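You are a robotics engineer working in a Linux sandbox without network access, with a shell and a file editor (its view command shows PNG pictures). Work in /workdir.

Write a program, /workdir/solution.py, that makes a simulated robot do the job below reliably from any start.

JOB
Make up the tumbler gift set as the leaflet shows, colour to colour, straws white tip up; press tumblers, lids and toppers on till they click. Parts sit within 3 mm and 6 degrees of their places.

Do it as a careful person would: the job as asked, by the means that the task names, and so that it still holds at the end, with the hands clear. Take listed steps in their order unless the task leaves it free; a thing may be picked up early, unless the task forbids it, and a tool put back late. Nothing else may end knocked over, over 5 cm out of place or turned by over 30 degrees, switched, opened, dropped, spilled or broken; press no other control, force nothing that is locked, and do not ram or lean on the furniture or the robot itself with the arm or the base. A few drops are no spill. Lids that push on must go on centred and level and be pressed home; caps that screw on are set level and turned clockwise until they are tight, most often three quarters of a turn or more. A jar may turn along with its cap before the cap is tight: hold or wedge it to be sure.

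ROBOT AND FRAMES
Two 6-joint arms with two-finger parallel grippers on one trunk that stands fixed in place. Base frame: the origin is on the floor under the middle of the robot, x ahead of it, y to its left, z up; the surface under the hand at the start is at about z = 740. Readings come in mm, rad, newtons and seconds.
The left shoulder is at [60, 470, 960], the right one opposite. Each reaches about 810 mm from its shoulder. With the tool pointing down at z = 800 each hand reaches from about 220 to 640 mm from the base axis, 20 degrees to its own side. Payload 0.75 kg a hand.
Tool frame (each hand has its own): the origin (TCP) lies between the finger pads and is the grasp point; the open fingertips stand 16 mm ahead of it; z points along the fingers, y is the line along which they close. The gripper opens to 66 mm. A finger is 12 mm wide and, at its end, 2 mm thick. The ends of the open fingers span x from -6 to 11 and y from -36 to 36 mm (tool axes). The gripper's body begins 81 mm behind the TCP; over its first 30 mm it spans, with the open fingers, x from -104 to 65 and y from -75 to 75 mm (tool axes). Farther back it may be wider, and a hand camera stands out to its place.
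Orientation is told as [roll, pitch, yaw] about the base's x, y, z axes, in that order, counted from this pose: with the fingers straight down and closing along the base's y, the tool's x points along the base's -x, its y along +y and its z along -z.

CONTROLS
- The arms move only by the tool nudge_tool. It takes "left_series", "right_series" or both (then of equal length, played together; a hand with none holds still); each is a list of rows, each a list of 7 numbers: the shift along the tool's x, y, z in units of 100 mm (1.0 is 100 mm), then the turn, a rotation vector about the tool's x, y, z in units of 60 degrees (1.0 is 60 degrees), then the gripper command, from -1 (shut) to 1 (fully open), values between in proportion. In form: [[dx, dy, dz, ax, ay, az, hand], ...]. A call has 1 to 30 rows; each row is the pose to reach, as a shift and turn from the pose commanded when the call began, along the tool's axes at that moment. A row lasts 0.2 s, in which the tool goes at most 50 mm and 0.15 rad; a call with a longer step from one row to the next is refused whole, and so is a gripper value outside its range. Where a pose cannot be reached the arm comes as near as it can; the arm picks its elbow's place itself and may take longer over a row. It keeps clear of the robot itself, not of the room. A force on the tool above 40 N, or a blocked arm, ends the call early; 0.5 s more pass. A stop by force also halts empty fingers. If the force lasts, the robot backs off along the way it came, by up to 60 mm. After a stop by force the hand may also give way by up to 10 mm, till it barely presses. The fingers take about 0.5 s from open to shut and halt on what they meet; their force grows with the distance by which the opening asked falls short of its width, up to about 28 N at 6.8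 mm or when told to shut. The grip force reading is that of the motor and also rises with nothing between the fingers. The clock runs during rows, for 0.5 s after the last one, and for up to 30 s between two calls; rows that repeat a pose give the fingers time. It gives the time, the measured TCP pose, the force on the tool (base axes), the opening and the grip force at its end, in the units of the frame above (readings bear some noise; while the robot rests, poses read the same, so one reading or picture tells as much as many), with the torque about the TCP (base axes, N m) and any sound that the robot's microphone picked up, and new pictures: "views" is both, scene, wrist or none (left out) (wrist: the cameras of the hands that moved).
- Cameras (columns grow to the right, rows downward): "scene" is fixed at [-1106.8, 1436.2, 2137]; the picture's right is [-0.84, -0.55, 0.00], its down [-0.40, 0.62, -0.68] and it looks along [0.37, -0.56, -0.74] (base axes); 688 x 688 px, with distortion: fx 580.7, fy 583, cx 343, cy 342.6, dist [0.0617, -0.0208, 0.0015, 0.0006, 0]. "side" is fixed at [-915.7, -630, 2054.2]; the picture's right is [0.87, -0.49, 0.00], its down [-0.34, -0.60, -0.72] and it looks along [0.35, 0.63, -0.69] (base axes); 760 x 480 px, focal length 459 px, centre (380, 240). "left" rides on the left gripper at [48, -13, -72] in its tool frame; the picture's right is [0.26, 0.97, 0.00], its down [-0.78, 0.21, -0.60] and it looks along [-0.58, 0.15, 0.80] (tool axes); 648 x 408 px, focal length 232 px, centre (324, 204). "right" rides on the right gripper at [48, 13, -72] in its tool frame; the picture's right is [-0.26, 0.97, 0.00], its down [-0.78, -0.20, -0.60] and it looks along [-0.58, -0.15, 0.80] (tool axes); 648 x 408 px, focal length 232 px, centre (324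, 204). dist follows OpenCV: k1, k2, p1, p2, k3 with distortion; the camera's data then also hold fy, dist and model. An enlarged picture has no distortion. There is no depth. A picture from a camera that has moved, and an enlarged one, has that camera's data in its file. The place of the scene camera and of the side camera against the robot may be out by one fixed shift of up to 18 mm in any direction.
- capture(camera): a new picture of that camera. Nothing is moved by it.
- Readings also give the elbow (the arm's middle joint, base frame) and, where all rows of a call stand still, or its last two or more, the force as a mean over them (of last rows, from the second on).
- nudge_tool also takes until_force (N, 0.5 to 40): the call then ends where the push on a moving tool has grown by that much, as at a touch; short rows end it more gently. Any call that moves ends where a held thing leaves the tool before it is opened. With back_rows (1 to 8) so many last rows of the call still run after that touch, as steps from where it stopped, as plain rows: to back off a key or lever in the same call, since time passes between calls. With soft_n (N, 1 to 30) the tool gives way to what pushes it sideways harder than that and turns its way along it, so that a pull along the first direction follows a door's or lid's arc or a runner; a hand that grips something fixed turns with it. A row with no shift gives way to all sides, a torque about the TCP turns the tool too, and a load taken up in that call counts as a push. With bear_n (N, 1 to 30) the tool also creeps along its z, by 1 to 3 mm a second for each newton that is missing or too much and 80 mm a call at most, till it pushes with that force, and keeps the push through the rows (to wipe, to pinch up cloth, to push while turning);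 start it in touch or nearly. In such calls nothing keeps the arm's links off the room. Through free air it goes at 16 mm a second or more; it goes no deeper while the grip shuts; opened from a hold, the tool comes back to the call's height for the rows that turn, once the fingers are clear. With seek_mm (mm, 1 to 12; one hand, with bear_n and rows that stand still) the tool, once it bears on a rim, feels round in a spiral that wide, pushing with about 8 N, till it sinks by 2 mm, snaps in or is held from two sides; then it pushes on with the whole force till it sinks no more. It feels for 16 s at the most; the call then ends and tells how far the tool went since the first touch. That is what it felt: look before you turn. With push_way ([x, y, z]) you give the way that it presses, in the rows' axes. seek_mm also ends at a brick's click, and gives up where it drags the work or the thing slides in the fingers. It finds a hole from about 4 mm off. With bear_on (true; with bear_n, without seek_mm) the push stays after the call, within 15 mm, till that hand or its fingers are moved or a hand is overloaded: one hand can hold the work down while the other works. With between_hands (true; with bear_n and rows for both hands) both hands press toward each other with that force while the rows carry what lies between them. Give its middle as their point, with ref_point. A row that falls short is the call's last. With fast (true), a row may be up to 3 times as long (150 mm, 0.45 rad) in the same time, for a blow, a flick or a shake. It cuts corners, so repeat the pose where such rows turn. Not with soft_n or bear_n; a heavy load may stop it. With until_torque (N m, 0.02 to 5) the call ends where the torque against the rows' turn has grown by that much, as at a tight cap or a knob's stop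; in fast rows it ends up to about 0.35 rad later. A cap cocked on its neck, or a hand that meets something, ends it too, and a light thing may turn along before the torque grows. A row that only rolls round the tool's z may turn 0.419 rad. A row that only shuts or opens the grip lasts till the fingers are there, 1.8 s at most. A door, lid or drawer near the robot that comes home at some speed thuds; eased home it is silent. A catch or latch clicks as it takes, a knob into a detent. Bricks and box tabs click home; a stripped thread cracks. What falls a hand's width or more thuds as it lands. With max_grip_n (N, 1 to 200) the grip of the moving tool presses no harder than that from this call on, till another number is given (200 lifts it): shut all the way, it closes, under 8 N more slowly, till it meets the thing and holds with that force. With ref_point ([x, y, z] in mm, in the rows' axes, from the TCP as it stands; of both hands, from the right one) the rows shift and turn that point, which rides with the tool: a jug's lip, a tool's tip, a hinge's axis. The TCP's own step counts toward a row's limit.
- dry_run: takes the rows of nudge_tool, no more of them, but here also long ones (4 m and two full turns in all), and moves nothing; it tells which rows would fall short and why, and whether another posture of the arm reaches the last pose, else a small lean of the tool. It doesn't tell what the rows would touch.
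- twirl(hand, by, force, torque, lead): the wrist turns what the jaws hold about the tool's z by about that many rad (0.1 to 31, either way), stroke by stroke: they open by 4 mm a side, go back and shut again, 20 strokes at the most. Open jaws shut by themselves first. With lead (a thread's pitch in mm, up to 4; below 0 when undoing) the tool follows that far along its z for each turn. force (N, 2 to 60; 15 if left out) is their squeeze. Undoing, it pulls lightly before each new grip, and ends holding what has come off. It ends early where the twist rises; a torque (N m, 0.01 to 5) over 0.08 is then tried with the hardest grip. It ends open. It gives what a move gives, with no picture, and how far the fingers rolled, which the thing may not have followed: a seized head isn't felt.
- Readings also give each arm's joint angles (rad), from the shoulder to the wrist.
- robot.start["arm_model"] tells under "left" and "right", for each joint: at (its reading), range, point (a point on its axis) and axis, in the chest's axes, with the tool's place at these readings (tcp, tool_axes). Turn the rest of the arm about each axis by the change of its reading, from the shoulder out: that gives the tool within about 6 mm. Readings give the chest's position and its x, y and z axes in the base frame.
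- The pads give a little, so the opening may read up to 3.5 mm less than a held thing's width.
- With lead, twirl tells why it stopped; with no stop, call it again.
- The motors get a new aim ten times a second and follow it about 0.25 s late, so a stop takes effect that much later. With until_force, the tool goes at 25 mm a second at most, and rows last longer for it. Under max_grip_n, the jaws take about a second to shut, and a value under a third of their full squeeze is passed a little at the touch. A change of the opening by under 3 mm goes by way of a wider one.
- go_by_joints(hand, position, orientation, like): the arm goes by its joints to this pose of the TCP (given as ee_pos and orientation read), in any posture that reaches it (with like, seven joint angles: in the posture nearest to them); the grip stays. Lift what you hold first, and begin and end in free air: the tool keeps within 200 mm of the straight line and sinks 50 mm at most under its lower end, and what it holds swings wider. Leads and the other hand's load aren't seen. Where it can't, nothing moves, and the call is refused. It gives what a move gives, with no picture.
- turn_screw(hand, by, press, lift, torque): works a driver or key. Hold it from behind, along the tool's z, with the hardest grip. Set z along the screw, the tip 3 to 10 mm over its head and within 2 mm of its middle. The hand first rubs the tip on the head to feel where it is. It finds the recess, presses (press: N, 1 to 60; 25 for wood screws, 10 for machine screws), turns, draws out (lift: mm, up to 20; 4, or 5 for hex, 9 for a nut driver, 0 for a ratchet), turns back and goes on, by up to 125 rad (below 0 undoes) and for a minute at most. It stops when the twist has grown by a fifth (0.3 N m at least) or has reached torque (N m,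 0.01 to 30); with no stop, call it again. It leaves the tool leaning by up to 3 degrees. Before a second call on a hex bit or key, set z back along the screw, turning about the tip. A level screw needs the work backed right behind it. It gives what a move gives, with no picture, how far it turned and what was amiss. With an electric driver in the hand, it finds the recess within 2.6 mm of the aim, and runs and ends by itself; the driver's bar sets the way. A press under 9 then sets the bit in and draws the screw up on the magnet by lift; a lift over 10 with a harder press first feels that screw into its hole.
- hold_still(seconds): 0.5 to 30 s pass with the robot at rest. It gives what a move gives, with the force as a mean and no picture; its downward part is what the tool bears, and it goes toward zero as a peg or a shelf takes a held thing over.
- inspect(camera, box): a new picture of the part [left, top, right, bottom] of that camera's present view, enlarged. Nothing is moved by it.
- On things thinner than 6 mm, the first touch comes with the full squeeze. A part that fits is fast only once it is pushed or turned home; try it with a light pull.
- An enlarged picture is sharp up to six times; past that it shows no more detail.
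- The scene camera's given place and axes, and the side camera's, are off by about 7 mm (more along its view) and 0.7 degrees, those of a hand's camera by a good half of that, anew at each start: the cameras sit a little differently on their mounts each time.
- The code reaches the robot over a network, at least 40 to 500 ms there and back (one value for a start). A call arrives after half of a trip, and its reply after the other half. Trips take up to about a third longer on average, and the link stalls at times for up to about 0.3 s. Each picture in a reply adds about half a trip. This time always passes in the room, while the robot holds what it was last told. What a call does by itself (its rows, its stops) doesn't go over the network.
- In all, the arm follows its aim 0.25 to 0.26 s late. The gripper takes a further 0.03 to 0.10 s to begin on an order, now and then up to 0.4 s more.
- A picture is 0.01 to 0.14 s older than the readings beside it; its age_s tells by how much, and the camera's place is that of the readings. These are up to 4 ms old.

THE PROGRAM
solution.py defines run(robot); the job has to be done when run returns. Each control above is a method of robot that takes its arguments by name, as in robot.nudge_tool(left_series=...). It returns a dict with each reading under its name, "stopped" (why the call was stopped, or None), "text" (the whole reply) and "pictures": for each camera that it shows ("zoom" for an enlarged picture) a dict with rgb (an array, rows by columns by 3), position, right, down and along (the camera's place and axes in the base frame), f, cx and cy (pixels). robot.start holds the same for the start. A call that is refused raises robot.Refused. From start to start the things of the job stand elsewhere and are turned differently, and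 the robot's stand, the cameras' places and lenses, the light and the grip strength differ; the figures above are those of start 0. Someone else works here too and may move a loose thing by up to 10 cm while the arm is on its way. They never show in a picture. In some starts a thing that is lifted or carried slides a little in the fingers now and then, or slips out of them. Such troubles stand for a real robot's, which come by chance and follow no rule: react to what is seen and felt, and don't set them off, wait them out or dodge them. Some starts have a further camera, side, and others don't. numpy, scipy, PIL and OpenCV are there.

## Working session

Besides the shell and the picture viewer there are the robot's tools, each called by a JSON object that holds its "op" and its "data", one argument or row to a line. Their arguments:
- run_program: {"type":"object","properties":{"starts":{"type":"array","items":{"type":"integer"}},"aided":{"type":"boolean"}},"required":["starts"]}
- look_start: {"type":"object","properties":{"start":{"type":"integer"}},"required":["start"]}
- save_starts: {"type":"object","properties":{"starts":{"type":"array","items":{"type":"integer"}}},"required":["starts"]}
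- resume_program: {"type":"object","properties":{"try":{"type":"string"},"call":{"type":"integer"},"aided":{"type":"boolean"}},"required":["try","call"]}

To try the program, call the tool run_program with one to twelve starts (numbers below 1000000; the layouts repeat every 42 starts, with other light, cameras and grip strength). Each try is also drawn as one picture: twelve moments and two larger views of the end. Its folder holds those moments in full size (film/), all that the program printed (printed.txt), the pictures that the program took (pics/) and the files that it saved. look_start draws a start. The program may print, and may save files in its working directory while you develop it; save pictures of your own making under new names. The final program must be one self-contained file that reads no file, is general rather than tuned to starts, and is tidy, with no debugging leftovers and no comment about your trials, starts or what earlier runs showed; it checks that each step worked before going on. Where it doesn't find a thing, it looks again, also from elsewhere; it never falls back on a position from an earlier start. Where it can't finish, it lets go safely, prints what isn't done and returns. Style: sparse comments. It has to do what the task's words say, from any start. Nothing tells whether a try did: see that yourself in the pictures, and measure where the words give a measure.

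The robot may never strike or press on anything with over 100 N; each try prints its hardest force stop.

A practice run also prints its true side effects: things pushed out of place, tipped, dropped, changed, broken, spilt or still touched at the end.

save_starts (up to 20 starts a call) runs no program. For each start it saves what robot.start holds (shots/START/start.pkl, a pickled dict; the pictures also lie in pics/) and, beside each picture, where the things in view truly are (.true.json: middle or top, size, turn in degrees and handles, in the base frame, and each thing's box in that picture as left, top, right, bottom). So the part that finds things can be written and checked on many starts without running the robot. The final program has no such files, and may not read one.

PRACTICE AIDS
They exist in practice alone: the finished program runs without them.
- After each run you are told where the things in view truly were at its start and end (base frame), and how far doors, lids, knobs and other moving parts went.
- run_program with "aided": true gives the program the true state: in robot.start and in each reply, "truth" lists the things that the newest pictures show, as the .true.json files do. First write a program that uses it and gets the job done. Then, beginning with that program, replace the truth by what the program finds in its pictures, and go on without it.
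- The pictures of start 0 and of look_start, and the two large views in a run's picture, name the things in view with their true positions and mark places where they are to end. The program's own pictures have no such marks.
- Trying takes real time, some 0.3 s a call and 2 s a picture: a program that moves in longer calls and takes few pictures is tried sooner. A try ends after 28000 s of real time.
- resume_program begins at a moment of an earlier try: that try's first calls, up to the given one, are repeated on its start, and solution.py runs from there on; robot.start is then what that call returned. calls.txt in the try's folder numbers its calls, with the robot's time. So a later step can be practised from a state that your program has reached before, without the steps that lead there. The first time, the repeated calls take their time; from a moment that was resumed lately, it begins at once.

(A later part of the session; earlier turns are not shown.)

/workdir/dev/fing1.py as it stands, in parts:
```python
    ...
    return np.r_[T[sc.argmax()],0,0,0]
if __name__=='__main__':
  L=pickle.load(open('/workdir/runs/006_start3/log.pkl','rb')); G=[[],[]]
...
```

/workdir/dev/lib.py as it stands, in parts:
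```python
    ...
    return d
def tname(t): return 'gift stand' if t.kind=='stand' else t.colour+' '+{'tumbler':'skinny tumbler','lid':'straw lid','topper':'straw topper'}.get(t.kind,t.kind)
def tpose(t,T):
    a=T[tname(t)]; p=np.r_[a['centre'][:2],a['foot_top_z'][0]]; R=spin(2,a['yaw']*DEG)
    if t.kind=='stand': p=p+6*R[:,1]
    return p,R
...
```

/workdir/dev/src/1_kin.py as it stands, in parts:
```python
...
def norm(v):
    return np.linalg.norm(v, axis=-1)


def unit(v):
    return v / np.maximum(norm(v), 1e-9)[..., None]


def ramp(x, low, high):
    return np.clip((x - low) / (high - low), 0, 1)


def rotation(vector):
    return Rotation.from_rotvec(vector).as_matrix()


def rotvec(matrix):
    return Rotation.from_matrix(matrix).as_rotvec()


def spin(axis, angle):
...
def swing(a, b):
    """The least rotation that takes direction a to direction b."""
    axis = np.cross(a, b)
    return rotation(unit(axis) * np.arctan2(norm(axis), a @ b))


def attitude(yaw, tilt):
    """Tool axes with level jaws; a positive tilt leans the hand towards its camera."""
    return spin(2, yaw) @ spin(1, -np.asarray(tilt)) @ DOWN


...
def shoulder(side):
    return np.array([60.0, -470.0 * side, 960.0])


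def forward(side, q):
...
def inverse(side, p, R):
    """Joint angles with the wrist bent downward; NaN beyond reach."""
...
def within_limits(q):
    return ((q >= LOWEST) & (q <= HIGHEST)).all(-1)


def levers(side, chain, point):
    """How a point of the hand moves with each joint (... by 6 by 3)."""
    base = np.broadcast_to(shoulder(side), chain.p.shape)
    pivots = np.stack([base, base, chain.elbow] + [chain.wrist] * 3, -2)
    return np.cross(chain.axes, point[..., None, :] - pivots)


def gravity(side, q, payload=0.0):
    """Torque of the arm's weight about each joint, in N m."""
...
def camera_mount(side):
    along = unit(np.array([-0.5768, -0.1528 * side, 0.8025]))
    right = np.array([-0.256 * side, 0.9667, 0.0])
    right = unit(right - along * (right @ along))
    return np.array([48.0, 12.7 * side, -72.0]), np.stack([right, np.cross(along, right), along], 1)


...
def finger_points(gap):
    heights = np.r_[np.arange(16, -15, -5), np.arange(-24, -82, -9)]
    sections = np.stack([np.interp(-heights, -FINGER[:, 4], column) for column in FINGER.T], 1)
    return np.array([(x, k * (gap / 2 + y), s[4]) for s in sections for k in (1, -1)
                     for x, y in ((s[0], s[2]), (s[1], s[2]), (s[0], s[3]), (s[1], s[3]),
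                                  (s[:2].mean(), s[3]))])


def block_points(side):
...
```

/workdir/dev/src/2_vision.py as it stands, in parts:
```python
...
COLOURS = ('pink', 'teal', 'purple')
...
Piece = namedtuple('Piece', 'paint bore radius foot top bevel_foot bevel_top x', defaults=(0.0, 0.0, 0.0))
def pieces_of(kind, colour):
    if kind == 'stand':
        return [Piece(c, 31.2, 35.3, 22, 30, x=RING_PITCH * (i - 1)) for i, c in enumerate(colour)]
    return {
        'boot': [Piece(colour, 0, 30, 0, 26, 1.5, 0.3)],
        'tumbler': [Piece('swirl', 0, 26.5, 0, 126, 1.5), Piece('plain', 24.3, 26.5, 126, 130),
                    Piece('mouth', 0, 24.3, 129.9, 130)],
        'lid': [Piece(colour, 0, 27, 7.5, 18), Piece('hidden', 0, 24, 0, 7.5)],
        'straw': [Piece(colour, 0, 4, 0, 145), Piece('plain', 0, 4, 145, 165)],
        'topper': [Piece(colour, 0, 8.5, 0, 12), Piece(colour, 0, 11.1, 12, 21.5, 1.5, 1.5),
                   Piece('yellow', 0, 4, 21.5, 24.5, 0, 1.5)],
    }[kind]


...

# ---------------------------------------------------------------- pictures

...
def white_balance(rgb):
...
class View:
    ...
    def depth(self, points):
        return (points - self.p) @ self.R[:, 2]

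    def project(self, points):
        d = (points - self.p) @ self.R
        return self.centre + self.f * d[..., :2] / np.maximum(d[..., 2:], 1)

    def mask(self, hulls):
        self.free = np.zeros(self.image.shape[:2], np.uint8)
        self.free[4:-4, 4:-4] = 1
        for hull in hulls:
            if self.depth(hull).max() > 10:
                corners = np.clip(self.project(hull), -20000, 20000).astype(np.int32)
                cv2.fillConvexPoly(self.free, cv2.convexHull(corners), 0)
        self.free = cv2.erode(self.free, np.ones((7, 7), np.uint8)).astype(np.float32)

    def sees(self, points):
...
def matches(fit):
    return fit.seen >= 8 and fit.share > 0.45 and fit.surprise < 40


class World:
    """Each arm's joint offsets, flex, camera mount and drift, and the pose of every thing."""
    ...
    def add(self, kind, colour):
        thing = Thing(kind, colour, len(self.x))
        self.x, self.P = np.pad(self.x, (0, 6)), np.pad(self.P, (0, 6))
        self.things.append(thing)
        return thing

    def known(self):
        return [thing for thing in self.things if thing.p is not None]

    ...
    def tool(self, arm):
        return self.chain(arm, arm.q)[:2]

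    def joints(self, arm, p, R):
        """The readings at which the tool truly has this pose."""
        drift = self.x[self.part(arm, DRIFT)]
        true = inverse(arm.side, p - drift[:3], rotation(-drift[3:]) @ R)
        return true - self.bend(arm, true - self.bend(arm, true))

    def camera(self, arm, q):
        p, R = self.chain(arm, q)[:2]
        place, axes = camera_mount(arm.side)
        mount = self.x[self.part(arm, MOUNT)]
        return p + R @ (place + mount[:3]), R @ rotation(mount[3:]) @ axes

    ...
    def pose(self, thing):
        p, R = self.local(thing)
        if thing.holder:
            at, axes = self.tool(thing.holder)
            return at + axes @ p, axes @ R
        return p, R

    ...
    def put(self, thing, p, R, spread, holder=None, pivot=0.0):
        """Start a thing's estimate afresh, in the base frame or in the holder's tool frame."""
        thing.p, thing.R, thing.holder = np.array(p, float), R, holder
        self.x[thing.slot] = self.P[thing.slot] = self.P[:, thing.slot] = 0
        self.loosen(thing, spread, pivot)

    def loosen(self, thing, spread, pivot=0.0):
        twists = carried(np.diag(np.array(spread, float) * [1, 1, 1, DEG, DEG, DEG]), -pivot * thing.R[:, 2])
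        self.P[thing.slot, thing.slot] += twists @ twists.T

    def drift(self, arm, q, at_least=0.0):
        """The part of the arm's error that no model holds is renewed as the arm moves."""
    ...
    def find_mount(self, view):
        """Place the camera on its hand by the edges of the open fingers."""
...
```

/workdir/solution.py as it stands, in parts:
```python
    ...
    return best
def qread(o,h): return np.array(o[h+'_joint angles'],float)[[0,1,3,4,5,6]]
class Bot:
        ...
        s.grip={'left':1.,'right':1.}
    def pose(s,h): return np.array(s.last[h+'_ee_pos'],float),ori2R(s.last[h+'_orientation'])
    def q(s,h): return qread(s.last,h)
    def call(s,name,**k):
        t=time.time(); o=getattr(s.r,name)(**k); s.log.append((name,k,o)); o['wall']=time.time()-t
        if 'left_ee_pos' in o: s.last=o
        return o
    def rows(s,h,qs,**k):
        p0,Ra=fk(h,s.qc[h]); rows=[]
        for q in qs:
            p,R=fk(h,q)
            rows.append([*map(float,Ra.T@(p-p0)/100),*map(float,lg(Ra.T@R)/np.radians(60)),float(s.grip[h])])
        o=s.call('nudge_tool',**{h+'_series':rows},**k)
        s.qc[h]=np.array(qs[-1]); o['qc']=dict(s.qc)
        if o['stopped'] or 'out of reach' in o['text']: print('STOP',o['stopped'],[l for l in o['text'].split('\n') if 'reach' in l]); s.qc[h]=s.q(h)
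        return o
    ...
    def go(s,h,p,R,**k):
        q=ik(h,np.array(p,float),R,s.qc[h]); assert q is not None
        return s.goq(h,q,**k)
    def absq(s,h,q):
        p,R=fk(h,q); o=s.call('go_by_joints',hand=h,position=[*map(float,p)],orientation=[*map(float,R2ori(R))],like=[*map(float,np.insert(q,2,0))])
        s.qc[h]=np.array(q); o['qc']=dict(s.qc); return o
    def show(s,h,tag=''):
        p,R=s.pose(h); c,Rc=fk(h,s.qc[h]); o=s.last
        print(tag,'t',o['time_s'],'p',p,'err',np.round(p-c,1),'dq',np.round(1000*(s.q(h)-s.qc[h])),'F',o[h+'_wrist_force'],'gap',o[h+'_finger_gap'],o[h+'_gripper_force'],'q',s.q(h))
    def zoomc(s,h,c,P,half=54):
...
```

View /workdir/pics/m.png

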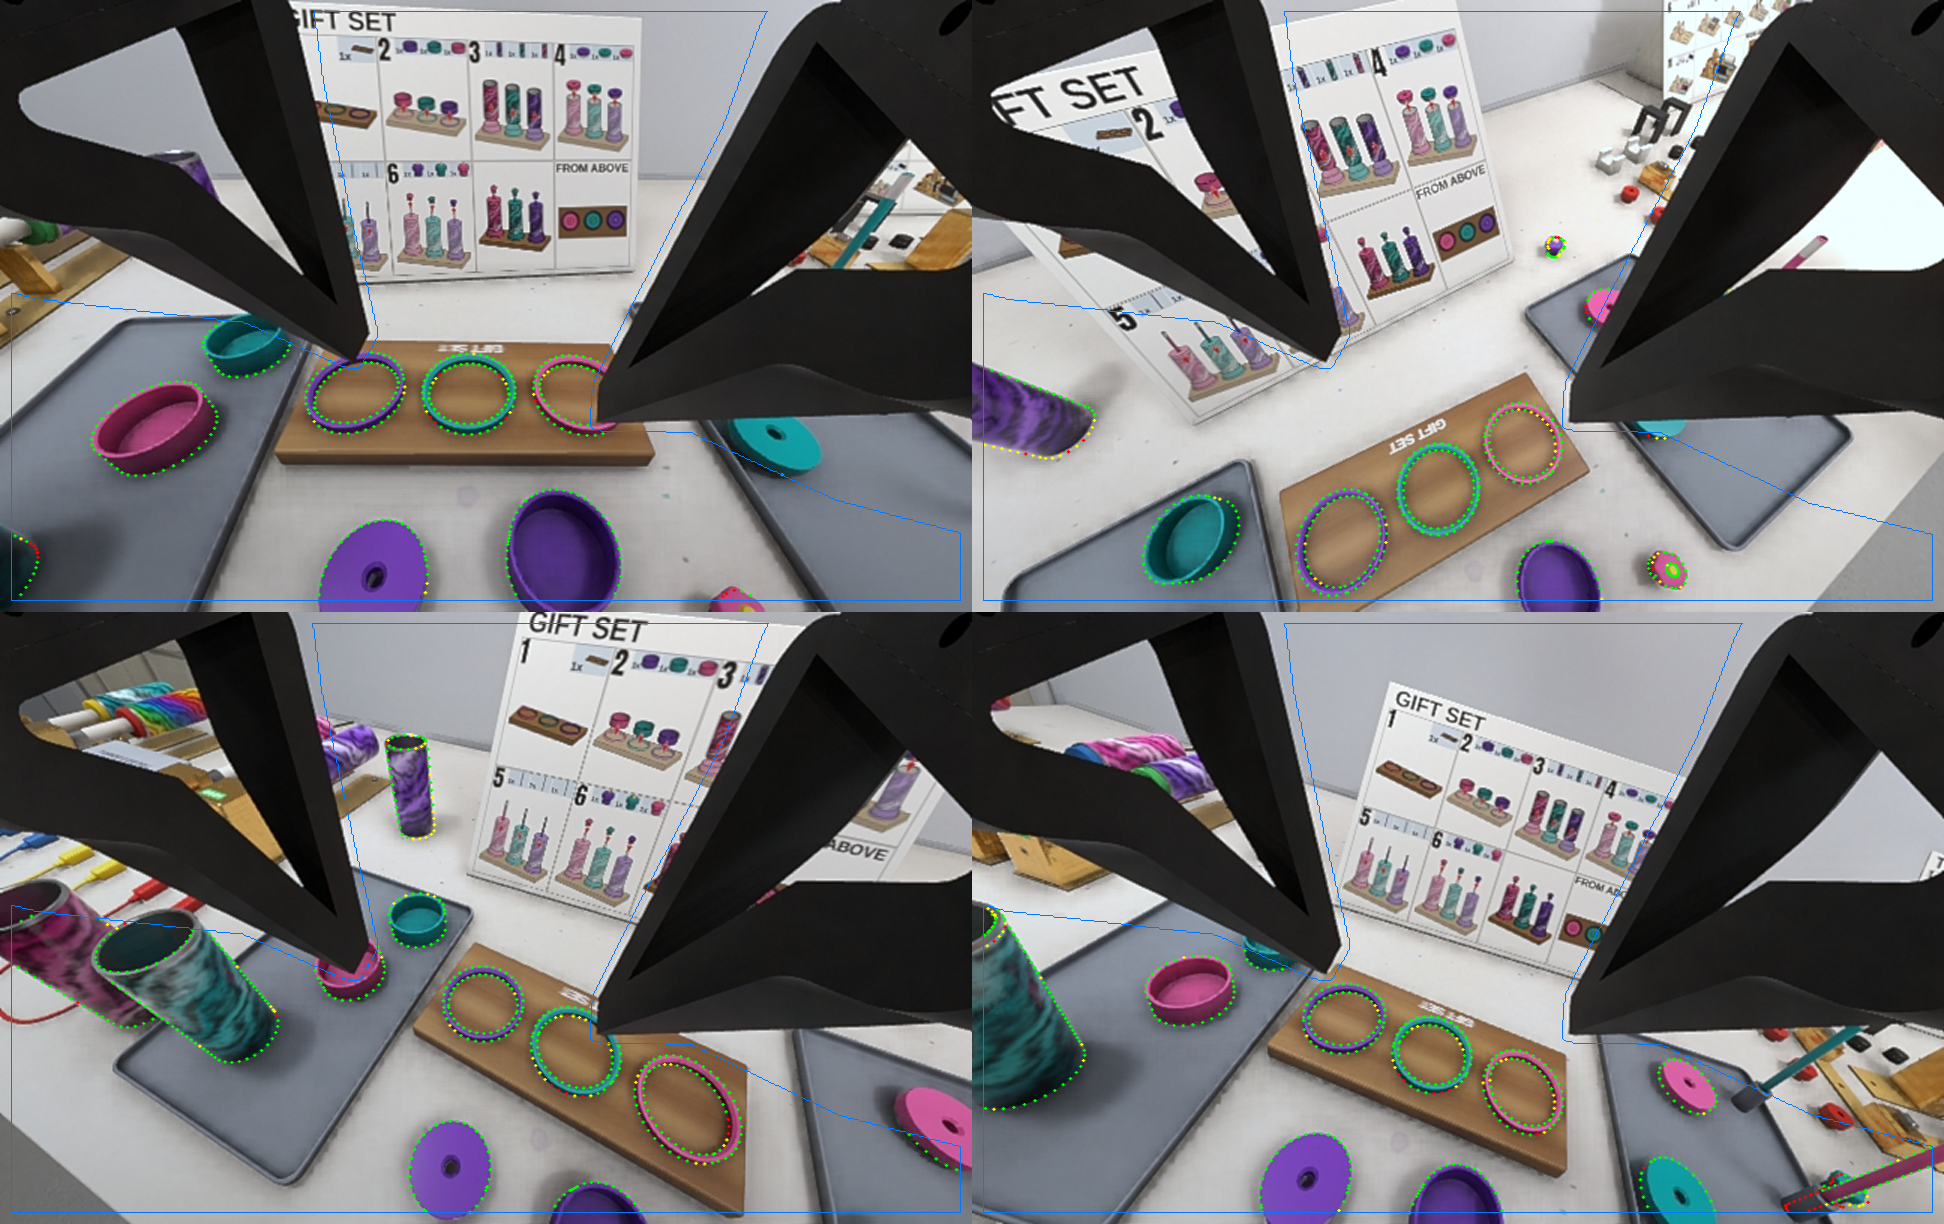

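```bash
cd /workdir/dev/src; python3 - <<'E'
s=open('2_vision.py').read()
s=s.replace("""        self.free = np.zeros(self.image.shape[:2], np.uint8)
        self.free[4:-4, 4:-4] = 1
        for hull in hulls:
            if self.depth(hull).max() > 10:
                corners = np.clip(self.project(hull), -20000, 20000).astype(np.int32)
                cv2.fillConvexPoly(self.free, cv2.convexHull(corners), 0)
        self.free = cv2.erode(self.free, np.ones((7, 7), np.uint8)).astype(np.float32)
""","""        \"\"\"Mark as hidden what is dark and lies where the hands should be.\"\"\"
        hands = np.zeros(self.image.shape[:2], np.uint8)
        for hull in hulls:
            if self.depth(hull).max() > 10:
                corners = np.clip(self.project(hull), -20000, 20000).astype(np.int32)
                cv2.fillConvexPoly(hands, cv2.convexHull(corners), 1)
        smooth = cv2.blur(self.image, (3, 3))
        hidden = cv2.dilate(hands, np.ones((5, 5))) & (smooth.max(2) < 85) & (np.ptp(smooth, axis=2) < 40)
        hidden[[0, -1]] = hidden[:, [0, -1]] = 1
        self.free = 1 - cv2.dilate(hidden, np.ones((9, 9))).astype(np.float32)
""")
s=s.replace("""        'straw': [""","""        'socket': [Piece('hidden', 5, 8, 0, 30)],
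        'straw': [""")
open('2_vision.py','w').write(s)
E
cat > 4_motion.py <<'E'
# ---------------------------------------------------------------- moving the soft arms

# A joint rests anywhere in a band about its command: it sags under load and sticks by friction.
GIVE = np.array([23.0, 2.8, 2.8, 18.0, 8.0, 18.0]) / 1000
STICK = np.array([3.8, 5.0, 6.0, 2.5, 3.0, 3.0]) / 1000
STICK_PER_LOAD = np.array([0.0, 1.2, 0.0, 0.0, 0.0, 0.0]) / 1000
STIFFNESS = np.array([43.0, 265.0, 227.0, 10.0, 37.0, 10.0])
OPEN = 66.0


class Mishap(Exception):
    """A step did not work; the job takes stock and tries again."""


class Arm:
    def __init__(self, name, start):
        self.name, self.side = name, -1 if name == 'left' else 1
        self.balance = white_balance(start['pictures'][name]['rgb'])
        self.read(start)
        self.command = self.q.copy()
        self.in_step = False
        self.jaws = OPEN
        self.payload = 0.0
        self.trim = np.zeros((2, 6))
        self.body = block_points(self.side)

    def read(self, reply):
        coarse = np.array(reply[self.name + '_joint angles'], float)[[0, 1, 3, 4, 5, 6]]
        R = Rotation.from_euler('xyz', reply[self.name + '_orientation']).as_matrix() @ DOWN
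        fine = inverse(self.side, np.array(reply[self.name + '_ee_pos'], float), R)
        self.q = fine if abs(fine - coarse).max() < 0.02 else coarse
        self.gap = float(reply[self.name + '_finger_gap'])

    def aim_for(self, q, way):
        """The command that brings the joints to q when they go the given way (0: at rest)."""
        load = gravity(self.side, q, self.payload)
        half = STICK + STICK_PER_LOAD * abs(load) + (self.trim[1] - self.trim[0]) / 2
        return q - GIVE * load + self.trim.mean(0) + way * np.maximum(half, 0.001)

    def learn(self, q, way):
        miss = np.clip(q - self.q, -0.012, 0.012)
        self.trim += miss * np.where(way == np.array([[-1], [1]]), 0.65, 0.15) * (way != 0)
        self.trim = np.clip(self.trim, -0.03, 0.03)


def eased(count):
    return (1 - np.cos(np.linspace(0, np.pi, count + 1)[1:])) / 2


def strides(side, path, reach, turn):
    """The length of each step of a joint path, as a share of the allowed shift or turn."""
    chain = forward(side, path)
    turns = norm(rotvec(np.swapaxes(chain.R[:-1], 1, 2) @ chain.R[1:]))
    return np.max([norm(np.diff(chain.p, axis=0)) / reach, turns / turn,
                   abs(np.diff(path, axis=0)).max(1) / (1.2 * turn)], 0)


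def swept(side, a, b, reach=40.0):
    """Rows from a to b by the joints, starting and ending gently."""
    length = strides(side, np.linspace(a, b, 9), reach, 0.135).max() * 8
    count = int(length) + 3
    pace = np.minimum(np.minimum(np.arange(count) + 1, count - np.arange(count) - 0.5) / 2.5, 1)
    return a + np.outer(np.cumsum(pace) / pace.sum(), b - a)


class Driver:
    """Plays joint paths through the robot's Cartesian rows."""

    def __init__(self, robot):
        self.robot = robot
        self.arms = [Arm(name, robot.start) for name in ('left', 'right')]
        self.clicked = False

    def call(self, control, **arguments):
        try:
            reply = getattr(self.robot, control)(**arguments)
        except self.robot.Refused as refusal:
            raise Mishap(f'{control} was refused: {refusal}')
        if 'left_ee_pos' in reply:
            for arm in self.arms:
                arm.read(reply)
        self.clicked |= 'click' in reply['text'].lower()
        return reply

    def play(self, arm, commands):
        path = np.vstack([arm.command, commands])
        parts = np.ceil(strides(arm.side, path, 47.0, 0.143) + 1e-6).astype(int)
        path = np.vstack([np.linspace(a, b, n + 1)[1:] for a, b, n in zip(path, path[1:], parts)])
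        for chunk in np.array_split(path, (len(path) + 29) // 30):
            start, chain = forward(arm.side, arm.command), forward(arm.side, chunk)
            rows = np.c_[(chain.p - start.p) @ start.R / 100, rotvec(start.R.T @ chain.R) / (60 * DEG),
                         np.full(len(chunk), arm.jaws / 33 - 1)]
            reply = self.call('nudge_tool', **{arm.name + '_series': rows.tolist()})
            arm.command = chunk[-1]
            if reply['stopped'] or 'out of reach' in reply['text']:
                arm.command, arm.in_step = arm.q.copy(), False
                raise Mishap(f'the {arm.name} arm was stopped: {reply["stopped"] or "out of reach"}')

    def follow(self, arm, path, free=True):
        """Bring the readings along a joint path, leading each joint by its friction."""
        steps = np.diff(np.vstack([arm.q, path]), axis=0)
        way = np.sign(steps) * (abs(steps).sum(0) > 0.0004) * (abs(steps) > 1e-6)
        commands = arm.aim_for(path, way)
        before = arm.q  #D
        self.play(arm, np.vstack([commands, commands[-1], arm.aim_for(path[-1], 0)]))
        DBG.servo(arm, before, path, way, commands, free)  #D
        if free:
            arm.learn(path[-1], way[-1])

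    def jump(self, arm, q):
        """An absolute move, which also tells for certain what the arm is commanded to."""
        command = arm.aim_for(q, 0)
        chain = forward(arm.side, command)
        reply = self.call('go_by_joints', hand=arm.name, position=chain.p.tolist(),
                          orientation=Rotation.from_matrix(chain.R @ DOWN).as_euler('xyz').tolist(),
                          like=np.insert(command, 2, 0).tolist())
        arm.in_step = not reply['stopped']
        arm.command = command if arm.in_step else arm.q.copy()

    def grip(self, arm, jaws, rows=3):
        arm.jaws = float(np.clip(jaws, 0, OPEN))
        self.play(arm, np.tile(arm.command, (rows, 1)))

    def push(self, arm, point, force):
        """Bear on something with this force at a point of the hand, then let the force go."""
        q = arm.q.copy()
        torque = levers(arm.side, forward(arm.side, q), point) @ force / 1000
        lead = arm.aim_for(q, np.tanh(torque / STIFFNESS / 0.004))
        shares = np.r_[0.2, 0.4, 0.6, 0.8, 1, 1, 1]
        self.play(arm, lead + np.outer(shares, torque / STIFFNESS))
        DBG.note('  pushed', arm.q - q, DBG.force(arm))  #D
        self.play(arm, np.linspace(arm.command, arm.aim_for(q, 0), 4)[1:])


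# ---------------------------------------------------------------- keeping clear

# An upright box with rounded corners; a cylinder has no half sizes.
Block = namedtuple('Block', 'x y top radius yaw half_x half_y', defaults=(0.0, 0.0, 0.0))


def distances(points, blocks):
    """Distance of each point from the nearest block."""
    nearest = np.full(points.shape[:-1], np.inf)
    low, high = points.reshape(-1, 3).min(0), points.reshape(-1, 3).max(0)
    for b in blocks:
        size = b.radius + np.hypot(b.half_x, b.half_y) + 70
        if low[2] > b.top + 70 or (low[:2] - size > b[:2]).any() or (high[:2] + size < b[:2]).any():
            continue
        local = abs((points[..., :2] - b[:2]) @ spin(2, b.yaw)[:2, :2])
        aside = norm(np.maximum(local - [b.half_x, b.half_y], 0)) - b.radius
        nearest = np.minimum(nearest, np.maximum(aside, points[..., 2] - b.top))
    return nearest


def placed(chain, points):
    return chain.p[..., None, :] + points @ np.swapaxes(chain.R, -1, -2)


def link_points(chain):
    """Centres of balls, 38 mm in radius, that cover the forearm."""
    shares = np.linspace(0, 1, 8)[:, None]
    return chain.wrist[..., None, :] * (1 - shares) + chain.elbow[..., None, :] * shares


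E
cat > 5_job.py <<'E'
# ---------------------------------------------------------------- the job

# grip: height of the grasp on the part; width: what the jaws meet; berth: their opening around it;
# entry: how far the part goes into what takes it; aim: how well it must be centred over that.
Handling = namedtuple('Handling', 'onto seat entry grip width berth aim press mass')
HANDLING = {
    'boot': Handling('stand', 22, 8, 19, 60, 66, 1.0, 0, 0.03),
    'tumbler': Handling('boot', 3, 23, 110, 53, 66, 0.8, 16, 0.15),
    'lid': Handling('tumbler', 122.5, 7.5, 14, 54, 66, 0.8, 16, 0.02),
    'straw': Handling('lid', -118, 136, 152, 8, 30, 0.8, 0, 0.0),
    'topper': Handling('straw', 155, 10, 17.5, 23, 44, 0.7, 10, 0.0),
}
YAWS = np.arange(-180, 180, 10) * DEG
TILTS = np.arange(-70, 70.1, 10) * DEG
CRUISE = 1030.0

Grasp = namedtuple('Grasp', 'arm tilt yaw')


class Job:
    def __init__(self, robot):
        self.robot = robot
        self.driver = Driver(robot)
        self.arms = self.driver.arms
        self.world = World(self.arms)
        self.parts = {(kind, colour): self.world.add(kind, colour) for kind in HANDLING for colour in COLOURS}
        self.stand = None
        self.rims = []
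        self.parked = set()

    # -- what stands where

    def held(self, arm):
        return next((thing for thing in self.world.things if thing.holder is arm), None)

    def base_of(self, thing):
        return self.stand if thing.kind == 'boot' else self.parts[HANDLING[thing.kind].onto, thing.colour]

    def seat(self, thing):
        """Where the middle of the part's underside belongs."""
        base = self.base_of(thing)
        p, R = self.world.pose(base)
        x = next(piece.x for piece in base.pieces if base is not self.stand or piece.paint == thing.colour)
        mouth = HANDLING[thing.kind].seat + HANDLING[thing.kind].entry
        return p + R @ [x, 0, mouth] - UP * HANDLING[thing.kind].entry

    def blocks(self, ignore=()):
        found = list(self.rims)
        for thing in self.world.known():
            if thing.holder or thing in ignore:
                continue
            p, R = self.world.pose(thing)
            if thing.kind == 'stand':
                found.append(Block(*p[:2], p[2] + 22, 0, np.arctan2(R[1, 0], R[0, 0]), 130, 61))
                found += [Block(*(p + R[:, 0] * ring.x)[:2], p[2] + ring.top, ring.radius) for ring in thing.pieces]
            else:
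                lean = R[:, 2] * thing.height / 2
                top = p[2] + max(2 * lean[2], 0) + thing.radius * norm(R[:2, 2])
                found.append(Block(*(p + lean)[:2], top, thing.radius, np.arctan2(lean[1], lean[0]), norm(lean[:2])))
        return found

    def room(self, arm, chain, gap, ignore=()):
        """Clearance of the fingers, and of the rest of the hand and forearm, at these poses."""
        fingers, body = placed(chain, finger_points(gap)), placed(chain, arm.body)
        links, blocks = link_points(chain), self.blocks()
        rest = np.minimum(np.minimum(distances(body, blocks), body[..., 2] - TRAY_FLOOR).min(-1),
                          distances(links, blocks).min(-1) - 38)
        if self.stand:
            back = np.maximum(self.world.pose(self.stand)[0][0] + 105, chain.p[..., 0] + 30)
            rest = np.minimum(rest, (back[..., None] + 0.3 * (body[..., 2] - TABLE) - body[..., 0]).min(-1))
        return distances(fingers, self.blocks(ignore)).min(-1), rest

    # -- seeing

    def picture(self, arm, subjects=()):
        """A picture from the arm's camera, enlarged about the given points."""
        world = self.world
        world.drift(arm, arm.q)
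        p, R = world.camera(arm, arm.q)
        whole = self.robot.start['pictures'][arm.name]
        size = np.array(whole['rgb'].shape[1::-1])
        d = (np.reshape(subjects, (-1, 3)) - p) @ R
        if len(d) and d[:, 2].min() > 20:
            uv = np.clip([whole['cx'], whole['cy']] + whole['f'] * d[:, :2] / d[:, 2:], 0, size)
            share = max((np.ptp(uv, axis=0) + 24).max() / size[0], (np.ptp(uv[:, 1]) + 24) / size[1],
                        whole['f'] / d[:, 2].mean() / 4, 0.2)
            if share < 0.85:
                half = share * size / 2
                middle = np.clip((uv.min(0) + uv.max(0)) / 2, half, size - half)
                box = np.r_[middle - half, middle + half].round().astype(int).tolist()
                return world.view(arm, self.driver.call('inspect', camera=arm.name, box=box)['pictures']['zoom'])
        return world.view(arm, self.driver.call('capture', camera=arm.name)['pictures'][arm.name])

    def look(self, arm, things, subjects=(), others=3):
        """Fit the given things, and a few of their neighbours, to a new picture."""
        world = self.world
        view = self.picture(arm, subjects)
        DBG.look(self, view, things)  #D
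        fits = {thing: world.fit(view, thing) for thing in things}
        near = [thing for thing in world.known() if thing not in fits and thing.kind in ('stand', 'boot', 'lid', 'tumbler')
                and not thing.holder and norm(world.pose(thing)[0] - view.p) < 400]
        for thing in sorted(near, key=lambda thing: norm(world.pose(thing)[0] - view.p)):
            others -= others > 0 and matches(world.fit(view, thing))
        DBG.looked(self, view, fits)  #D
        return fits

    def span(self, thing, low, high, margin=6.0):
        """Corners of a box around a part between two heights."""
        reach = thing.radius + margin
        return [self.world.point(thing, z) + [x, y, 0] for z in (low, high) for x, y in
                ((reach, 0), (-reach, 0), (0, reach), (0, -reach))]

    # -- moving

    def grip_pose(self, arm):
        p, R = self.world.tool(arm)
        return p + R @ GRIP, R

    def reading_for(self, arm, point, R):
        q = self.world.joints(arm, point - R @ GRIP, R)
        if not np.isfinite(q).all():
            raise Mishap(f'the {arm.name} hand cannot reach there')
        return q

    def line(self, arm, points, R, step=10.0, free=True):
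        """Move the grasp point along straight lines through the given points."""
        start, axes = self.grip_pose(arm)
        path = []
        for point in np.reshape(points, (-1, 3)):
            turn = rotvec(R @ axes.T)
            shares = eased(int(max(1.5 * norm(point - start) / step, 1.5 * norm(turn) / 0.06)) + 2)
            path.append(self.reading_for(arm, start + np.outer(shares, point - start),
                                         rotation(np.outer(shares, turn)) @ axes))
            start, axes = point, R
        self.driver.follow(arm, np.vstack(path), free)

    def raised(self, arm, q, height):
        """The pose q at another height, drawn in towards the shoulder as far as need be."""
        chain = forward(arm.side, q)
        inward = unit((shoulder(arm.side) - chain.p) * [1, 1, 0])
        points = chain.p + UP * max(height - chain.p[2], 0) + np.outer(np.arange(0, 200, 10), inward)
        options = inverse(arm.side, points, chain.R)
        options = options[within_limits(options) & (options[:, 2] > 0.4)]
        return options[0] if len(options) and height > chain.p[2] else q

    def path_room(self, arm, path):
        chain = self.world.chain(arm, path)
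        room = np.minimum(*self.room(arm, chain, max(arm.gap, arm.jaws)))
        thing = self.held(arm)
        if thing:
            p, R = self.world.local(thing)
            around = spin(2, np.arange(12) * np.pi / 6)[..., 0] * thing.radius
            points = placed(chain, p + np.vstack([around + z * UP for z in np.arange(0, thing.height, 20)]) @ R.T)
            room = np.minimum(room, np.minimum(distances(points, self.blocks()), points[..., 2] - TRAY_FLOOR).min(-1))
        return np.minimum(room, 60)

    def travel(self, arm, q):
        """Go to the readings q by the lowest way that keeps clear of everything."""
        self.parked.discard(arm)
        if not arm.in_step:
            self.driver.jump(arm, self.raised(arm, arm.q, forward(arm.side, arm.q).p[2] + 5))
        ends = self.path_room(arm, np.array([arm.q, q]))
        heights = forward(arm.side, np.array([arm.q, q])).p[:, 2]
        best = -np.inf, None
        for height in np.r_[0, np.arange(heights.min() + 25, max(1130, heights.max() + 60), 25)]:
            stops = [arm.q, self.raised(arm, arm.q, height), self.raised(arm, q, height), q]
            legs = [(a, b) for a, b in zip(stops, stops[1:]) if abs(a - b).max() > 0]
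            dense = np.vstack([swept(arm.side, a, b, 16.0) for a, b in legs])
            points = forward(arm.side, dense).p
            wanted = np.minimum(22, np.min([end - 3 + 0.12 * norm((points - at)[:, :2])
                                            for end, at in zip(ends, points[[0, -1]])], 0))
            spare = (self.path_room(arm, dense) - wanted).min()
            if spare > best[0] + 1:
                best = spare, legs
            if spare >= -1:
                break
        DBG.note(f'  travel {arm.name} h{height:.0f} spare {best[0]:.0f} ends', ends)  #D
        if best[0] < -18:
            raise Mishap('no clear way for the arm')
        self.driver.follow(arm, np.vstack([swept(arm.side, a, b) for a, b in best[1]]))

    def park(self, arm):
        if arm not in self.parked:
            self.travel(arm, self.reading_for(arm, np.array([350, -490.0 * arm.side, CRUISE + 20]), attitude(0, 0)))
            self.parked.add(arm)

    def other(self, arm):
        return self.arms[arm is self.arms[0]]

    def vantage(self, arm, point, height, turn=0.0, back=110.0):
        """Go to where the camera looks down on a point from `back` mm before it, or as near as can be."""
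        heading = np.arctan2(*(point - shoulder(arm.side))[1::-1])
        for extra, share in itertools.product(np.arange(0, 500, 20), (1, 0.5, 0)):
            yaw = heading + turn * share
            R = attitude(yaw, np.arctan2(back + extra, height + 70 - point[2]) - 14 * DEG)
            eye = np.r_[point[:2], height + 70] - (back + extra) * spin(2, yaw)[:, 0]
            q = self.world.joints(arm, eye - R @ camera_mount(arm.side)[0], R)
            if within_limits(q) and q[2] > 0.55 and self.path_room(arm, q[None])[0] > 25:
                self.park(self.other(arm))
                self.travel(arm, q)
                return True
        return False

    # -- choosing how to take hold

    def awkwardness(self, arm, point, gap, lifts, ignore):
        """Cost of each tilt and yaw of the hand for working at a point; inf where it cannot."""
        R = attitude(YAWS, TILTS[:, None])
        cost = np.zeros(R.shape[:2])
        for lift in lifts:
            q = self.world.joints(arm, point + lift * UP - R @ GRIP, R)
            cost[~(within_limits(q) & (q[..., 2] > 0.42))] = np.inf
            fit = np.isfinite(cost)
            if not fit.any():
                break
            q = q[fit]
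            fingers, rest = self.room(arm, self.world.chain(arm, q), gap, ignore)
            strain = (4 * ramp(q[:, 2], 0.8, 0.42) ** 2 + 4 * ramp(q[:, 4], 0.6, 0.24) ** 2
                      + 0.5 * q[:, 3] ** 2 + 0.35 * q[:, 5] ** 2)
            tight = 8 * ramp(fingers, 10, 1) ** 2 + 10 * ramp(rest, 22, 4) ** 2
            cost[fit] = np.where((fingers > 1) & (rest > 4), np.maximum(cost[fit], strain + tight), np.inf)
        return cost

    def lean_cost(self, thing):
        tilt = TILTS / DEG
        if thing.kind == 'straw':
            return np.where(tilt > 21, np.inf, np.where(tilt < 0, 1.0 + abs(tilt + 50) / 25, abs(tilt - 10) / 10))
        return np.where(tilt > 51, np.inf, ((tilt - 10) / 22) ** 2)

    def pick_costs(self, arm, thing, foot=None):
        handling = HANDLING[thing.kind]
        point = self.world.point(thing, handling.grip) if foot is None else foot + UP * handling.grip
        return self.awkwardness(arm, point, handling.berth, (0, 50), (thing,))

    def place_costs(self, arm, thing, foot):
        handling = HANDLING[thing.kind]
        ignore = (thing,) if thing.kind == 'boot' else (thing, self.base_of(thing))
        return self.awkwardness(arm, foot + UP * handling.grip, min(handling.width + 10, OPEN),
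                                (0, handling.entry + 28), ignore)

    def best_leg(self, arm, thing, picks, places):
        total = picks.min(1) + places.min(1) + self.lean_cost(thing)
        i = total.argmin()
        return total[i], Grasp(arm, TILTS[i], YAWS[picks[i].argmin()])

    # -- taking and setting

    def servo(self, arm, goal, tolerance, tries=3):
        """Correct the hand until the readings put the grasp point at the goal."""
        for _ in range(tries):
            point, R = goal()
            miss = self.grip_pose(arm)[0] - point
            DBG.note('  servo', miss)  #D
            if norm(miss * [1, 1, 0.5]) < tolerance:
                break
            self.line(arm, point, R)

    def pick(self, grasp, thing):
        world, arm, handling = self.world, grasp.arm, HANDLING[thing.kind]
        R = attitude(grasp.yaw, grasp.tilt)
        above = thing.height - handling.grip + 9

        def goal(lift):
            return world.point(thing, handling.grip) + lift * UP, R

        def sight():
            subjects = self.span(thing, max(0, thing.height - 60), thing.height, 14)
            if not matches(self.look(arm, [thing], subjects)[thing]):
                raise Mishap(f'the {thing} is not where it was')

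        self.park(self.other(arm))
        arm.jaws = handling.berth
        self.travel(arm, self.reading_for(arm, *goal(above + 25)))
        world.loosen(thing, [2.5, 2.5, 0.3, 0.5, 0.5, 0])
        sight()
        self.line(arm, *goal(above))
        self.servo(arm, lambda: goal(above), (handling.berth - handling.width) / 5)
        self.line(arm, *goal(0), step=7)
        world.loosen(thing, [0.7, 0.7, 0.1, 0.2, 0.2, 0])
        sight()
        self.servo(arm, lambda: goal(0), 1.6, 2)
        self.driver.grip(arm, 0, 5)
        DBG.note('  gap', arm.gap, DBG.force(arm))  #D
        if not -5 < arm.gap - handling.width < 3:
            raise Mishap(f'the jaws missed the {thing}')
        self.attach(arm, thing)
        self.line(arm, *[self.grip_pose(arm)[0] + UP * (48 if thing.kind == 'straw' else 28), R], free=False)

    def attach(self, arm, thing):
        world, handling = self.world, HANDLING[thing.kind]
        at, axes = world.tool(arm)
        point, R = axes.T @ (world.point(thing, handling.grip) - at), axes.T @ world.pose(thing)[1]
        R = swing(R[:, 2], unit(R[:, 2] * [1, 0, 1])) @ R
        world.put(thing, point * [1, 0, 1] - R[:, 2] * handling.grip, R, [1.2, 0.5, 1.2, 1.2, 2.5, 1.2], arm, handling.grip)
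        thing.seated = False
        arm.payload = handling.mass

    def over(self, arm, thing, foot, R):
        """The grasp point and tool axes that stand the held part upright on `foot`."""
        p, axes = self.world.local(thing)
        R = swing(R @ axes[:, 2], UP) @ R
        return foot + R @ (GRIP - p), R

    def check_hold(self, arm, thing):
        if arm.gap < HANDLING[thing.kind].width - 5:
            raise Mishap(f'the {thing} has slipped out')

    def insert(self, grasp, thing):
        world, arm, handling, base = self.world, grasp.arm, HANDLING[thing.kind], self.base_of(thing)
        costs = self.place_costs(arm, thing, self.seat(thing))[abs(TILTS - grasp.tilt).argmin()]
        R = attitude(YAWS[costs.argmin()], grasp.tilt)

        def goal(lift):
            return self.over(arm, thing, self.seat(thing) + UP * (handling.entry + lift), R)

        def sight():
            self.check_hold(arm, thing)
            mouth, reach = self.seat(thing) + UP * handling.entry, max(thing.radius, base.radius) + 8
            subjects = self.span(thing, 0, thing.height if thing.kind != 'straw' else 40)
            subjects += [mouth + [x, y, 0] for x, y in ((reach, 0), (-reach, 0), (0, reach), (0, -reach))]
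            return self.look(arm, [thing, base], subjects)

        self.look(arm, [thing])
        self.travel(arm, self.reading_for(arm, *goal(26)))
        world.loosen(thing, [1.0, 0.2, 1.0, 0.4, 1.5, 0.4], handling.grip)
        world.loosen(base, [0.8, 0.8, 0.1, 0.1, 0.1, 0.3])
        sight()
        self.line(arm, *goal(9), step=7)
        sight()
        self.line(arm, *goal(3), step=5)
        self.servo(arm, lambda: goal(3), handling.aim, 4)
        DBG.state(self, thing, 'above')  #D
        self.driver.clicked = False
        point, axes = goal(-handling.entry - 1.5)
        self.line(arm, [goal(-min(6, handling.entry))[0], point], axes, step=5 if handling.entry < 50 else 12, free=False)
        DBG.state(self, thing, 'down')  #D
        if handling.press:
            self.driver.push(arm, forward(arm.side, arm.q).p, -handling.press * UP)
            DBG.state(self, thing, 'pressed')  #D
        self.release(arm, thing, self.seat(thing))
        thing.seated = True
        self.look(arm, [thing, base])
        DBG.state(self, thing, 'left')  #D

    def release(self, arm, thing, foot):
        handling = HANDLING[thing.kind]
        self.driver.grip(arm, handling.width + 12)
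        self.world.put(thing, foot, np.eye(3), [1.2, 1.2, 1.0, 0.7, 0.7, 0])
        arm.payload = 0.0
        point, R = self.grip_pose(arm)
        self.line(arm, point + UP * (thing.height - handling.grip + 30), R)

    def install(self, thing):
        legs = [self.best_leg(arm, thing, self.pick_costs(arm, thing), self.place_costs(arm, thing, self.seat(thing)))
                for arm in self.arms]
        cost, grasp = min(legs, key=lambda leg: leg[0])
        DBG.note(f'{thing}: {grasp.arm.name} cost {cost:.1f} tilt {grasp.tilt / DEG:.0f} yaw {grasp.yaw / DEG:.0f}')  #D
        if np.isfinite(cost):
            self.pick(grasp, thing)
            self.insert(grasp, thing)

    def survey(self):
        world, (left, right) = self.world, self.arms
        for arm in self.arms:
            world.find_mount(world.view(arm, self.robot.start['pictures'][arm.name]))
            self.driver.jump(arm, self.raised(arm, arm.q, CRUISE))
        DBG.truth(self)  #D
        centre = world.pose(self.stand)[0]
        for arm in self.arms:
            for x, y, turn, back in ((centre[0], 0, 25, 130), (centre[0], 0, -25, 130), (640, 200, -10, 130),
                                     (640, 420, 0, 130), (400, 430, -20, 90), (400, 210, 20, 90)):
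                if self.vantage(arm, np.array([x, centre[1] - arm.side * y, TABLE]), CRUISE, turn * DEG * arm.side, back):
                    self.look(arm, [self.stand], others=6)


E
cat > ../dbg.py <<'E'
import pickle, time, copy, os
np.set_printoptions(linewidth=200,suppress=True,precision=1)
class Debug:
    def __init__(s): s.looks=[]; s.servos=[]; s.log=[]; s.T={}; s.t0=time.time(); s.out=open('notes.txt','w') if os.environ.get('OFFLINE') is None else None
    def note(s,*a):
        a=[x*1000 if isinstance(x,np.ndarray) and x.shape==(6,) else x for x in a]
        print(f'[{len(s.log)}]',*a,file=s.out,flush=True)
    def force(s,arm): return 'F',np.array(s.last[arm.name+'_wrist_force']).tolist(),s.last[arm.name+'_gripper_force']
    def servo(s,arm,before,path,way,commands,free):
        s.servos.append(dict(n=len(s.log),side=arm.side,before=before,path=path,way=way,cmd=commands,q=arm.q,trim=arm.trim.copy(),free=free,payload=arm.payload,F=s.last[arm.name+'_wrist_force'],tq=s.last[arm.name+'_torque']))
    def look(s,job,view,things):
        im,free=view.image,view.free; view.image=view.free=None; t=view.tints; view.tints={}
        s.looks.append((len(s.log),pickle.dumps(pack(job.world,view,things)))); view.image,view.free,view.tints=im,free,t
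    def looked(s,job,view,fits):
        s.note('  look',f'f{view.f:.0f}',' | '.join(f'{t} {f.seen} {f.share:.2f} {f.surprise:.0f}'+('' if matches(f) else ' !!') for t,f in fits.items()))
    def name(s,t): return 'gift stand' if t.kind=='stand' else t.colour+' '+{'tumbler':'skinny tumbler','lid':'straw lid','topper':'straw topper'}.get(t.kind,t.kind)
    def truth(s,job):
        w=job.world; job.stand=w.add('stand',COLOURS)
        for t in list(w.things):
            a=s.T[s.name(t)]; p=np.r_[a['centre'][:2],a['foot_top_z'][0]]; R=spin(2,a['yaw']*DEG)
            if t.kind=='stand': w.put(t,p+6*R[:,1],R,[1,1,.1,.05,.05,1])
            else: w.put(t,p,R,[3,3,1,1,1,0])
            if t.kind=='straw': w.put(w.add('socket',t.colour),p,np.eye(3),[0]*6)
    def state(s,job,thing,tag):
        w=job.world; msg=''
        if s.aided:
            job.driver.call('capture',camera=(thing.holder or s.arm).name); a=s.T.get(s.name(thing)); b=s.T.get(s.name(job.base_of(thing)))
            msg=f"TRUE {a['centre']} z{a['foot_top_z']} tilt {a['tilt']} base {b['centre']} z{b['foot_top_z']} t{b['tilt']}"
        s.arm=thing.holder or s.arm
        s.note(' ',tag,'est off',w.pose(thing)[0]-job.seat(thing),'lean',w.pose(thing)[1][:2,2]/DEG,'click' if job.driver.clicked else '',s.force(s.arm),s.arm.gap,msg)
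    def save(s):
        pickle.dump(dict(looks=s.looks,servos=s.servos,log=s.log),open('log.pkl','wb')); print('calls',len(s.log),'wall',round(time.time()-s.t0),'sim',s.last['time_s'])
def pack(w,view,things):
    ix=lambda a:None if a is None else w.arms.index(a)
    return dict(x=w.x,P=w.P,arms=[dict(name=a.name,side=a.side,q=a.q,gap=a.gap,balance=a.balance) for a in w.arms],arm=ix(view.arm),
        things=[(t.kind,t.colour,t.slot.start,t.p,t.R,ix(t.holder),t.seated) for t in w.things],want=[w.things.index(t) for t in things])
DBG=Debug()
class Spy:
    def __init__(s,robot):
        s.r=robot; s.start=robot.start; s.Refused=robot.Refused; DBG.aided='truth' in robot.start; s.seen(robot.start)
    def seen(s,o):
        if 'left_ee_pos' in o: DBG.last=o
        for t in o.get('truth') or []: DBG.T[t['name']]=t
    def __getattr__(s,name):
        def f(**k):
            t=time.time(); o=getattr(s.r,name)(**k); s.seen(o); d=dict(o); d['wall']=time.time()-t
            d['pictures']={c:{a:b for a,b in p.items() if a!='rgb'} for c,p in o.get('pictures',{}).items()}; DBG.log.append((name,k,d))
            odd=[l for l in o['text'].split('\n') if not l.startswith(('left','right','chest','inspect','nudge_tool time','go_by_joints time','capture','time_s'))]
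            if odd or o['stopped']: DBG.note('   TEXT',o['stopped'],odd)
            return o
        return f
E
cat > ../m1.py <<'E'
def run(robot):
    import traceback
    job=Job(Spy(robot))
    try:
        job.survey()
        for kind in HANDLING:
            for colour in ('teal','purple'):
                if kind=='boot' or job.base_of(job.parts[kind,colour]).seated: job.install(job.parts[kind,colour])
    except Exception: traceback.print_exc(); DBG.note(traceback.format_exc())
    finally: DBG.save()
E
cd /workdir; cat > dev/build.sh <<'E'
#!/bin/bash
cd /workdir; cat dev/src/*.py dev/dbg.py $@ > solution.py; python3 -c "import ast;ast.parse(open('solution.py').read())"
E
chmod +x dev/build.sh; dev/build.sh dev/m1.py
```

```text
(no output)
```

```bash
cd /workdir/dev; cat > fake.py <<'E'
import os; os.environ['OFFLINE']='1'
from lib import *
exec(open('/workdir/dev/dbg.py').read())
class Fake:
    class Refused(Exception): pass
    def __init__(s,n):
        s.start=pickle.load(open(f'/workdir/shots/{n}/start.pkl','rb')); s.start['truth']=list(truth(n).values()); s.t=0; s.n=0
        s.q={h:np.array(s.start[h+'_joint angles'])[[0,1,3,4,5,6]] for h in('left','right')}; s.gap={'left':66,'right':66}; s.width=0
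    def reply(s):
        o=dict(stopped=None,text='click',time_s=s.t,pictures={}); s.n+=1
        for h,sd in(('left',-1),('right',1)):
            q=s.q[h]+GIVE*gravity(sd,s.q[h]); c=forward(sd,q)
            o.update({h+'_ee_pos':c.p,h+'_orientation':Rotation.from_matrix(c.R@DOWN).as_euler('xyz'),h+'_joint angles':np.insert(q,2,0),h+'_finger_gap':s.gap[h],h+'_wrist_force':[0,0,0],h+'_torque':[0,0,0],h+'_gripper_force':0})
        return o
    def nudge_tool(s,**k):
        for h,sd in(('left',-1),('right',1)):
            if h+'_series' in k:
                r=np.array(k[h+'_series']); assert len(r)<=30 and np.isfinite(r).all(); c=forward(sd,s.q[h]); z=np.vstack([np.zeros(7),r])
                assert norm(np.diff(z[:,:3],axis=0)).max()<=.5; Rs=rotation(z[:,3:6]*60*DEG); assert norm(rotvec(np.swapaxes(Rs[:-1],1,2)@Rs[1:])).max()<=.15
                q=inverse(sd,c.p+r[:,:3]@c.R.T*100,c.R@Rs[1:]); assert np.isfinite(q).all()
                if q[:,4].min()<.15 or q[:,1].max()>1.22 or abs(q[:,[3,5]]).max()>3.05: print('LIMIT',q.min(0),q.max(0))
                s.q[h]=q[-1]; s.t+=.2*len(r)+.5; g=33*(r[-1,6]+1); s.gap[h]=g if g>1 else s.width
        return s.reply()
    def go_by_joints(s,hand,position,orientation,like): s.q[hand]=np.array(like)[[0,1,3,4,5,6]]; return s.reply()
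STICK[:]=0; STICK_PER_LOAD[:]=0
def blind(job,f):
    def look(arm,things,subjects=(),others=3):
        f.n+=1
        if things and things[0].kind in HANDLING and (not things[0].holder or things[0].holder is not arm): f.width=HANDLING[things[0].kind].width
        return {t:Fit(50,1,0) for t in things}
    job.look=look; DBG.state=lambda *a:None
if __name__=='__main__':
    n=int(sys.argv[1]); f=Fake(n); job=Job(Spy(f)); blind(job,f); job.survey()
    for kind in HANDLING:
        for c in COLOURS: job.install(job.parts[kind,c])
    print(f.n,f.t,time.time()-DBG.t0)
E
python3 fake.py 4 | grep -v "servo\|gap\|pushed\|TEXT" | tail -80
```

```text
Traceback (most recent call last):
  File "/workdir/dev/fake.py", line 33, in <module>
    n=int(sys.argv[1]); f=Fake(n); job=Job(Spy(f)); blind(job,f); job.survey()
                                                                  ~~~~~~~~~~^^
  File "/workdir/dev/src/5_job.py", line 367, in survey
    DBG.truth(self)  #D
    ^^^
NameError: name 'DBG' is not defined. Did you mean: 'DEG'?
```

```bash
cd /workdir/dev; sed -i '1,2c import os; os.environ["OFFLINE"]="1"\nexec(open("/workdir/dev/lib.py").read())' fake.py; python3 fake.py 4 | grep -v "servo\|gap\|pushed\|TEXT" | tail -80
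```

```text
[2]   travel right h0 spare 38 ends [60. 60.]
[3]   travel left h0 spare 38 ends [60. 60.]
[4]   travel left h0 spare 38 ends [60. 60.]
[5]   travel left h0 spare 36 ends [60.  58.1]
[6]   travel left h0 spare 29 ends [58.1 50.9]
[7]   travel left h0 spare 29 ends [50.9 60. ]
[8]   travel left h0 spare 38 ends [60. 60.]
[9]   travel left h0 spare 38 ends [60. 60.]
[10]   travel right h0 spare 38 ends [60. 60.]
[11]   travel right h0 spare 38 ends [60. 60.]
[12]   travel right h0 spare 36 ends [60.  58.1]
[13]   travel right h0 spare 29 ends [58.1 50.9]
[14]   travel right h0 spare 29 ends [50.9 60. ]
[15]   travel right h0 spare 38 ends [60. 60.]
[16] pink boot: left cost 1.8 tilt 0 yaw 50
[16]   travel right h0 spare 38 ends [60. 60.]
[17]   travel left h0 spare 3 ends [60.  11.6]
[22]   travel left h849 spare 1 ends [11.4 26. ]
[28] teal boot: left cost 4.6 tilt 30 yaw 20
[28]   travel left h841 spare 3 ends [24.3 28.3]
[33]   travel left h878 spare 4 ends [28.3 26. ]
[39] purple boot: left cost 6.1 tilt 30 yaw -130
[39]   travel left h841 spare 5 ends [22.4 27.3]
[44]   travel left h878 spare 3 ends [24.3 26. ]
[50] pink tumbler: left cost 0.0 tilt 10 yaw -10
[50]   travel left h0 spare 5 ends [22.4 29.3]
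[55]   travel left h0 spare -0 ends [24.6 26. ]
[63] teal tumbler: left cost 0.7 tilt 20 yaw -50
[63]   travel left h0 spare 4 ends [23.  28.7]
[68]   travel left h1120 spare -2 ends [28.8 26. ]
[76] purple tumbler: right cost 0.2 tilt 20 yaw 60
[76]   travel left h0 spare 5 ends [22. 60.]
[77]   travel right h0 spare 7 ends [60.  28.7]
[82]   travel right h1042 spare 3 ends [26. 26.]
[90] pink lid: left cost inf tilt -70 yaw -180
[90] teal lid: right cost 2.5 tilt 30 yaw 10
[90]   travel right h958 spare 2 ends [22.4 20.7]
[95]   travel right h948 spare 2 ends [20.8 26. ]
[103] purple lid: right cost 0.4 tilt 10 yaw 30
[103]   travel right h954 spare 6 ends [22.2 29.3]
[108]   travel right h969 spare 4 ends [24.1 26. ]
[116] pink straw: left cost inf tilt -70 yaw -180
[116] teal straw: right cost 3.7 tilt -50 yaw 100
[116]   travel right h971 spare 5 ends [23.7 29. ]
[121]   travel right h1099 spare 2 ends [18. 26.]
[128] purple straw: right cost 2.5 tilt -50 yaw 30
[128]   travel right h998 spare 5 ends [21.4 27.2]
[133]   travel right h1124 spare -16 ends [18. 26.]
[139] pink topper: right cost 0.0 tilt 10 yaw 60
[139]   travel right h986 spare 7 ends [21.5 29.3]
[144]   travel right h923 spare 0 ends [24. 26.]
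[152] teal topper: left cost 2.3 tilt 40 yaw -60
[152]   travel right h0 spare 6 ends [23.7 60. ]
[153]   travel left h964 spare 6 ends [60. 28.]
[159]   travel left h975 spare 2 ends [27.8 26. ]
[167] purple topper: right cost 4.7 tilt -10 yaw 150
[167]   travel left h0 spare 4 ends [22.1 60. ]
[168]   travel right h1114 spare -1 ends [60.  17.9]
[173]   travel right h1126 spare -2 ends [16.5 26. ]
271 440.8999999999999 8.811041355133057
```

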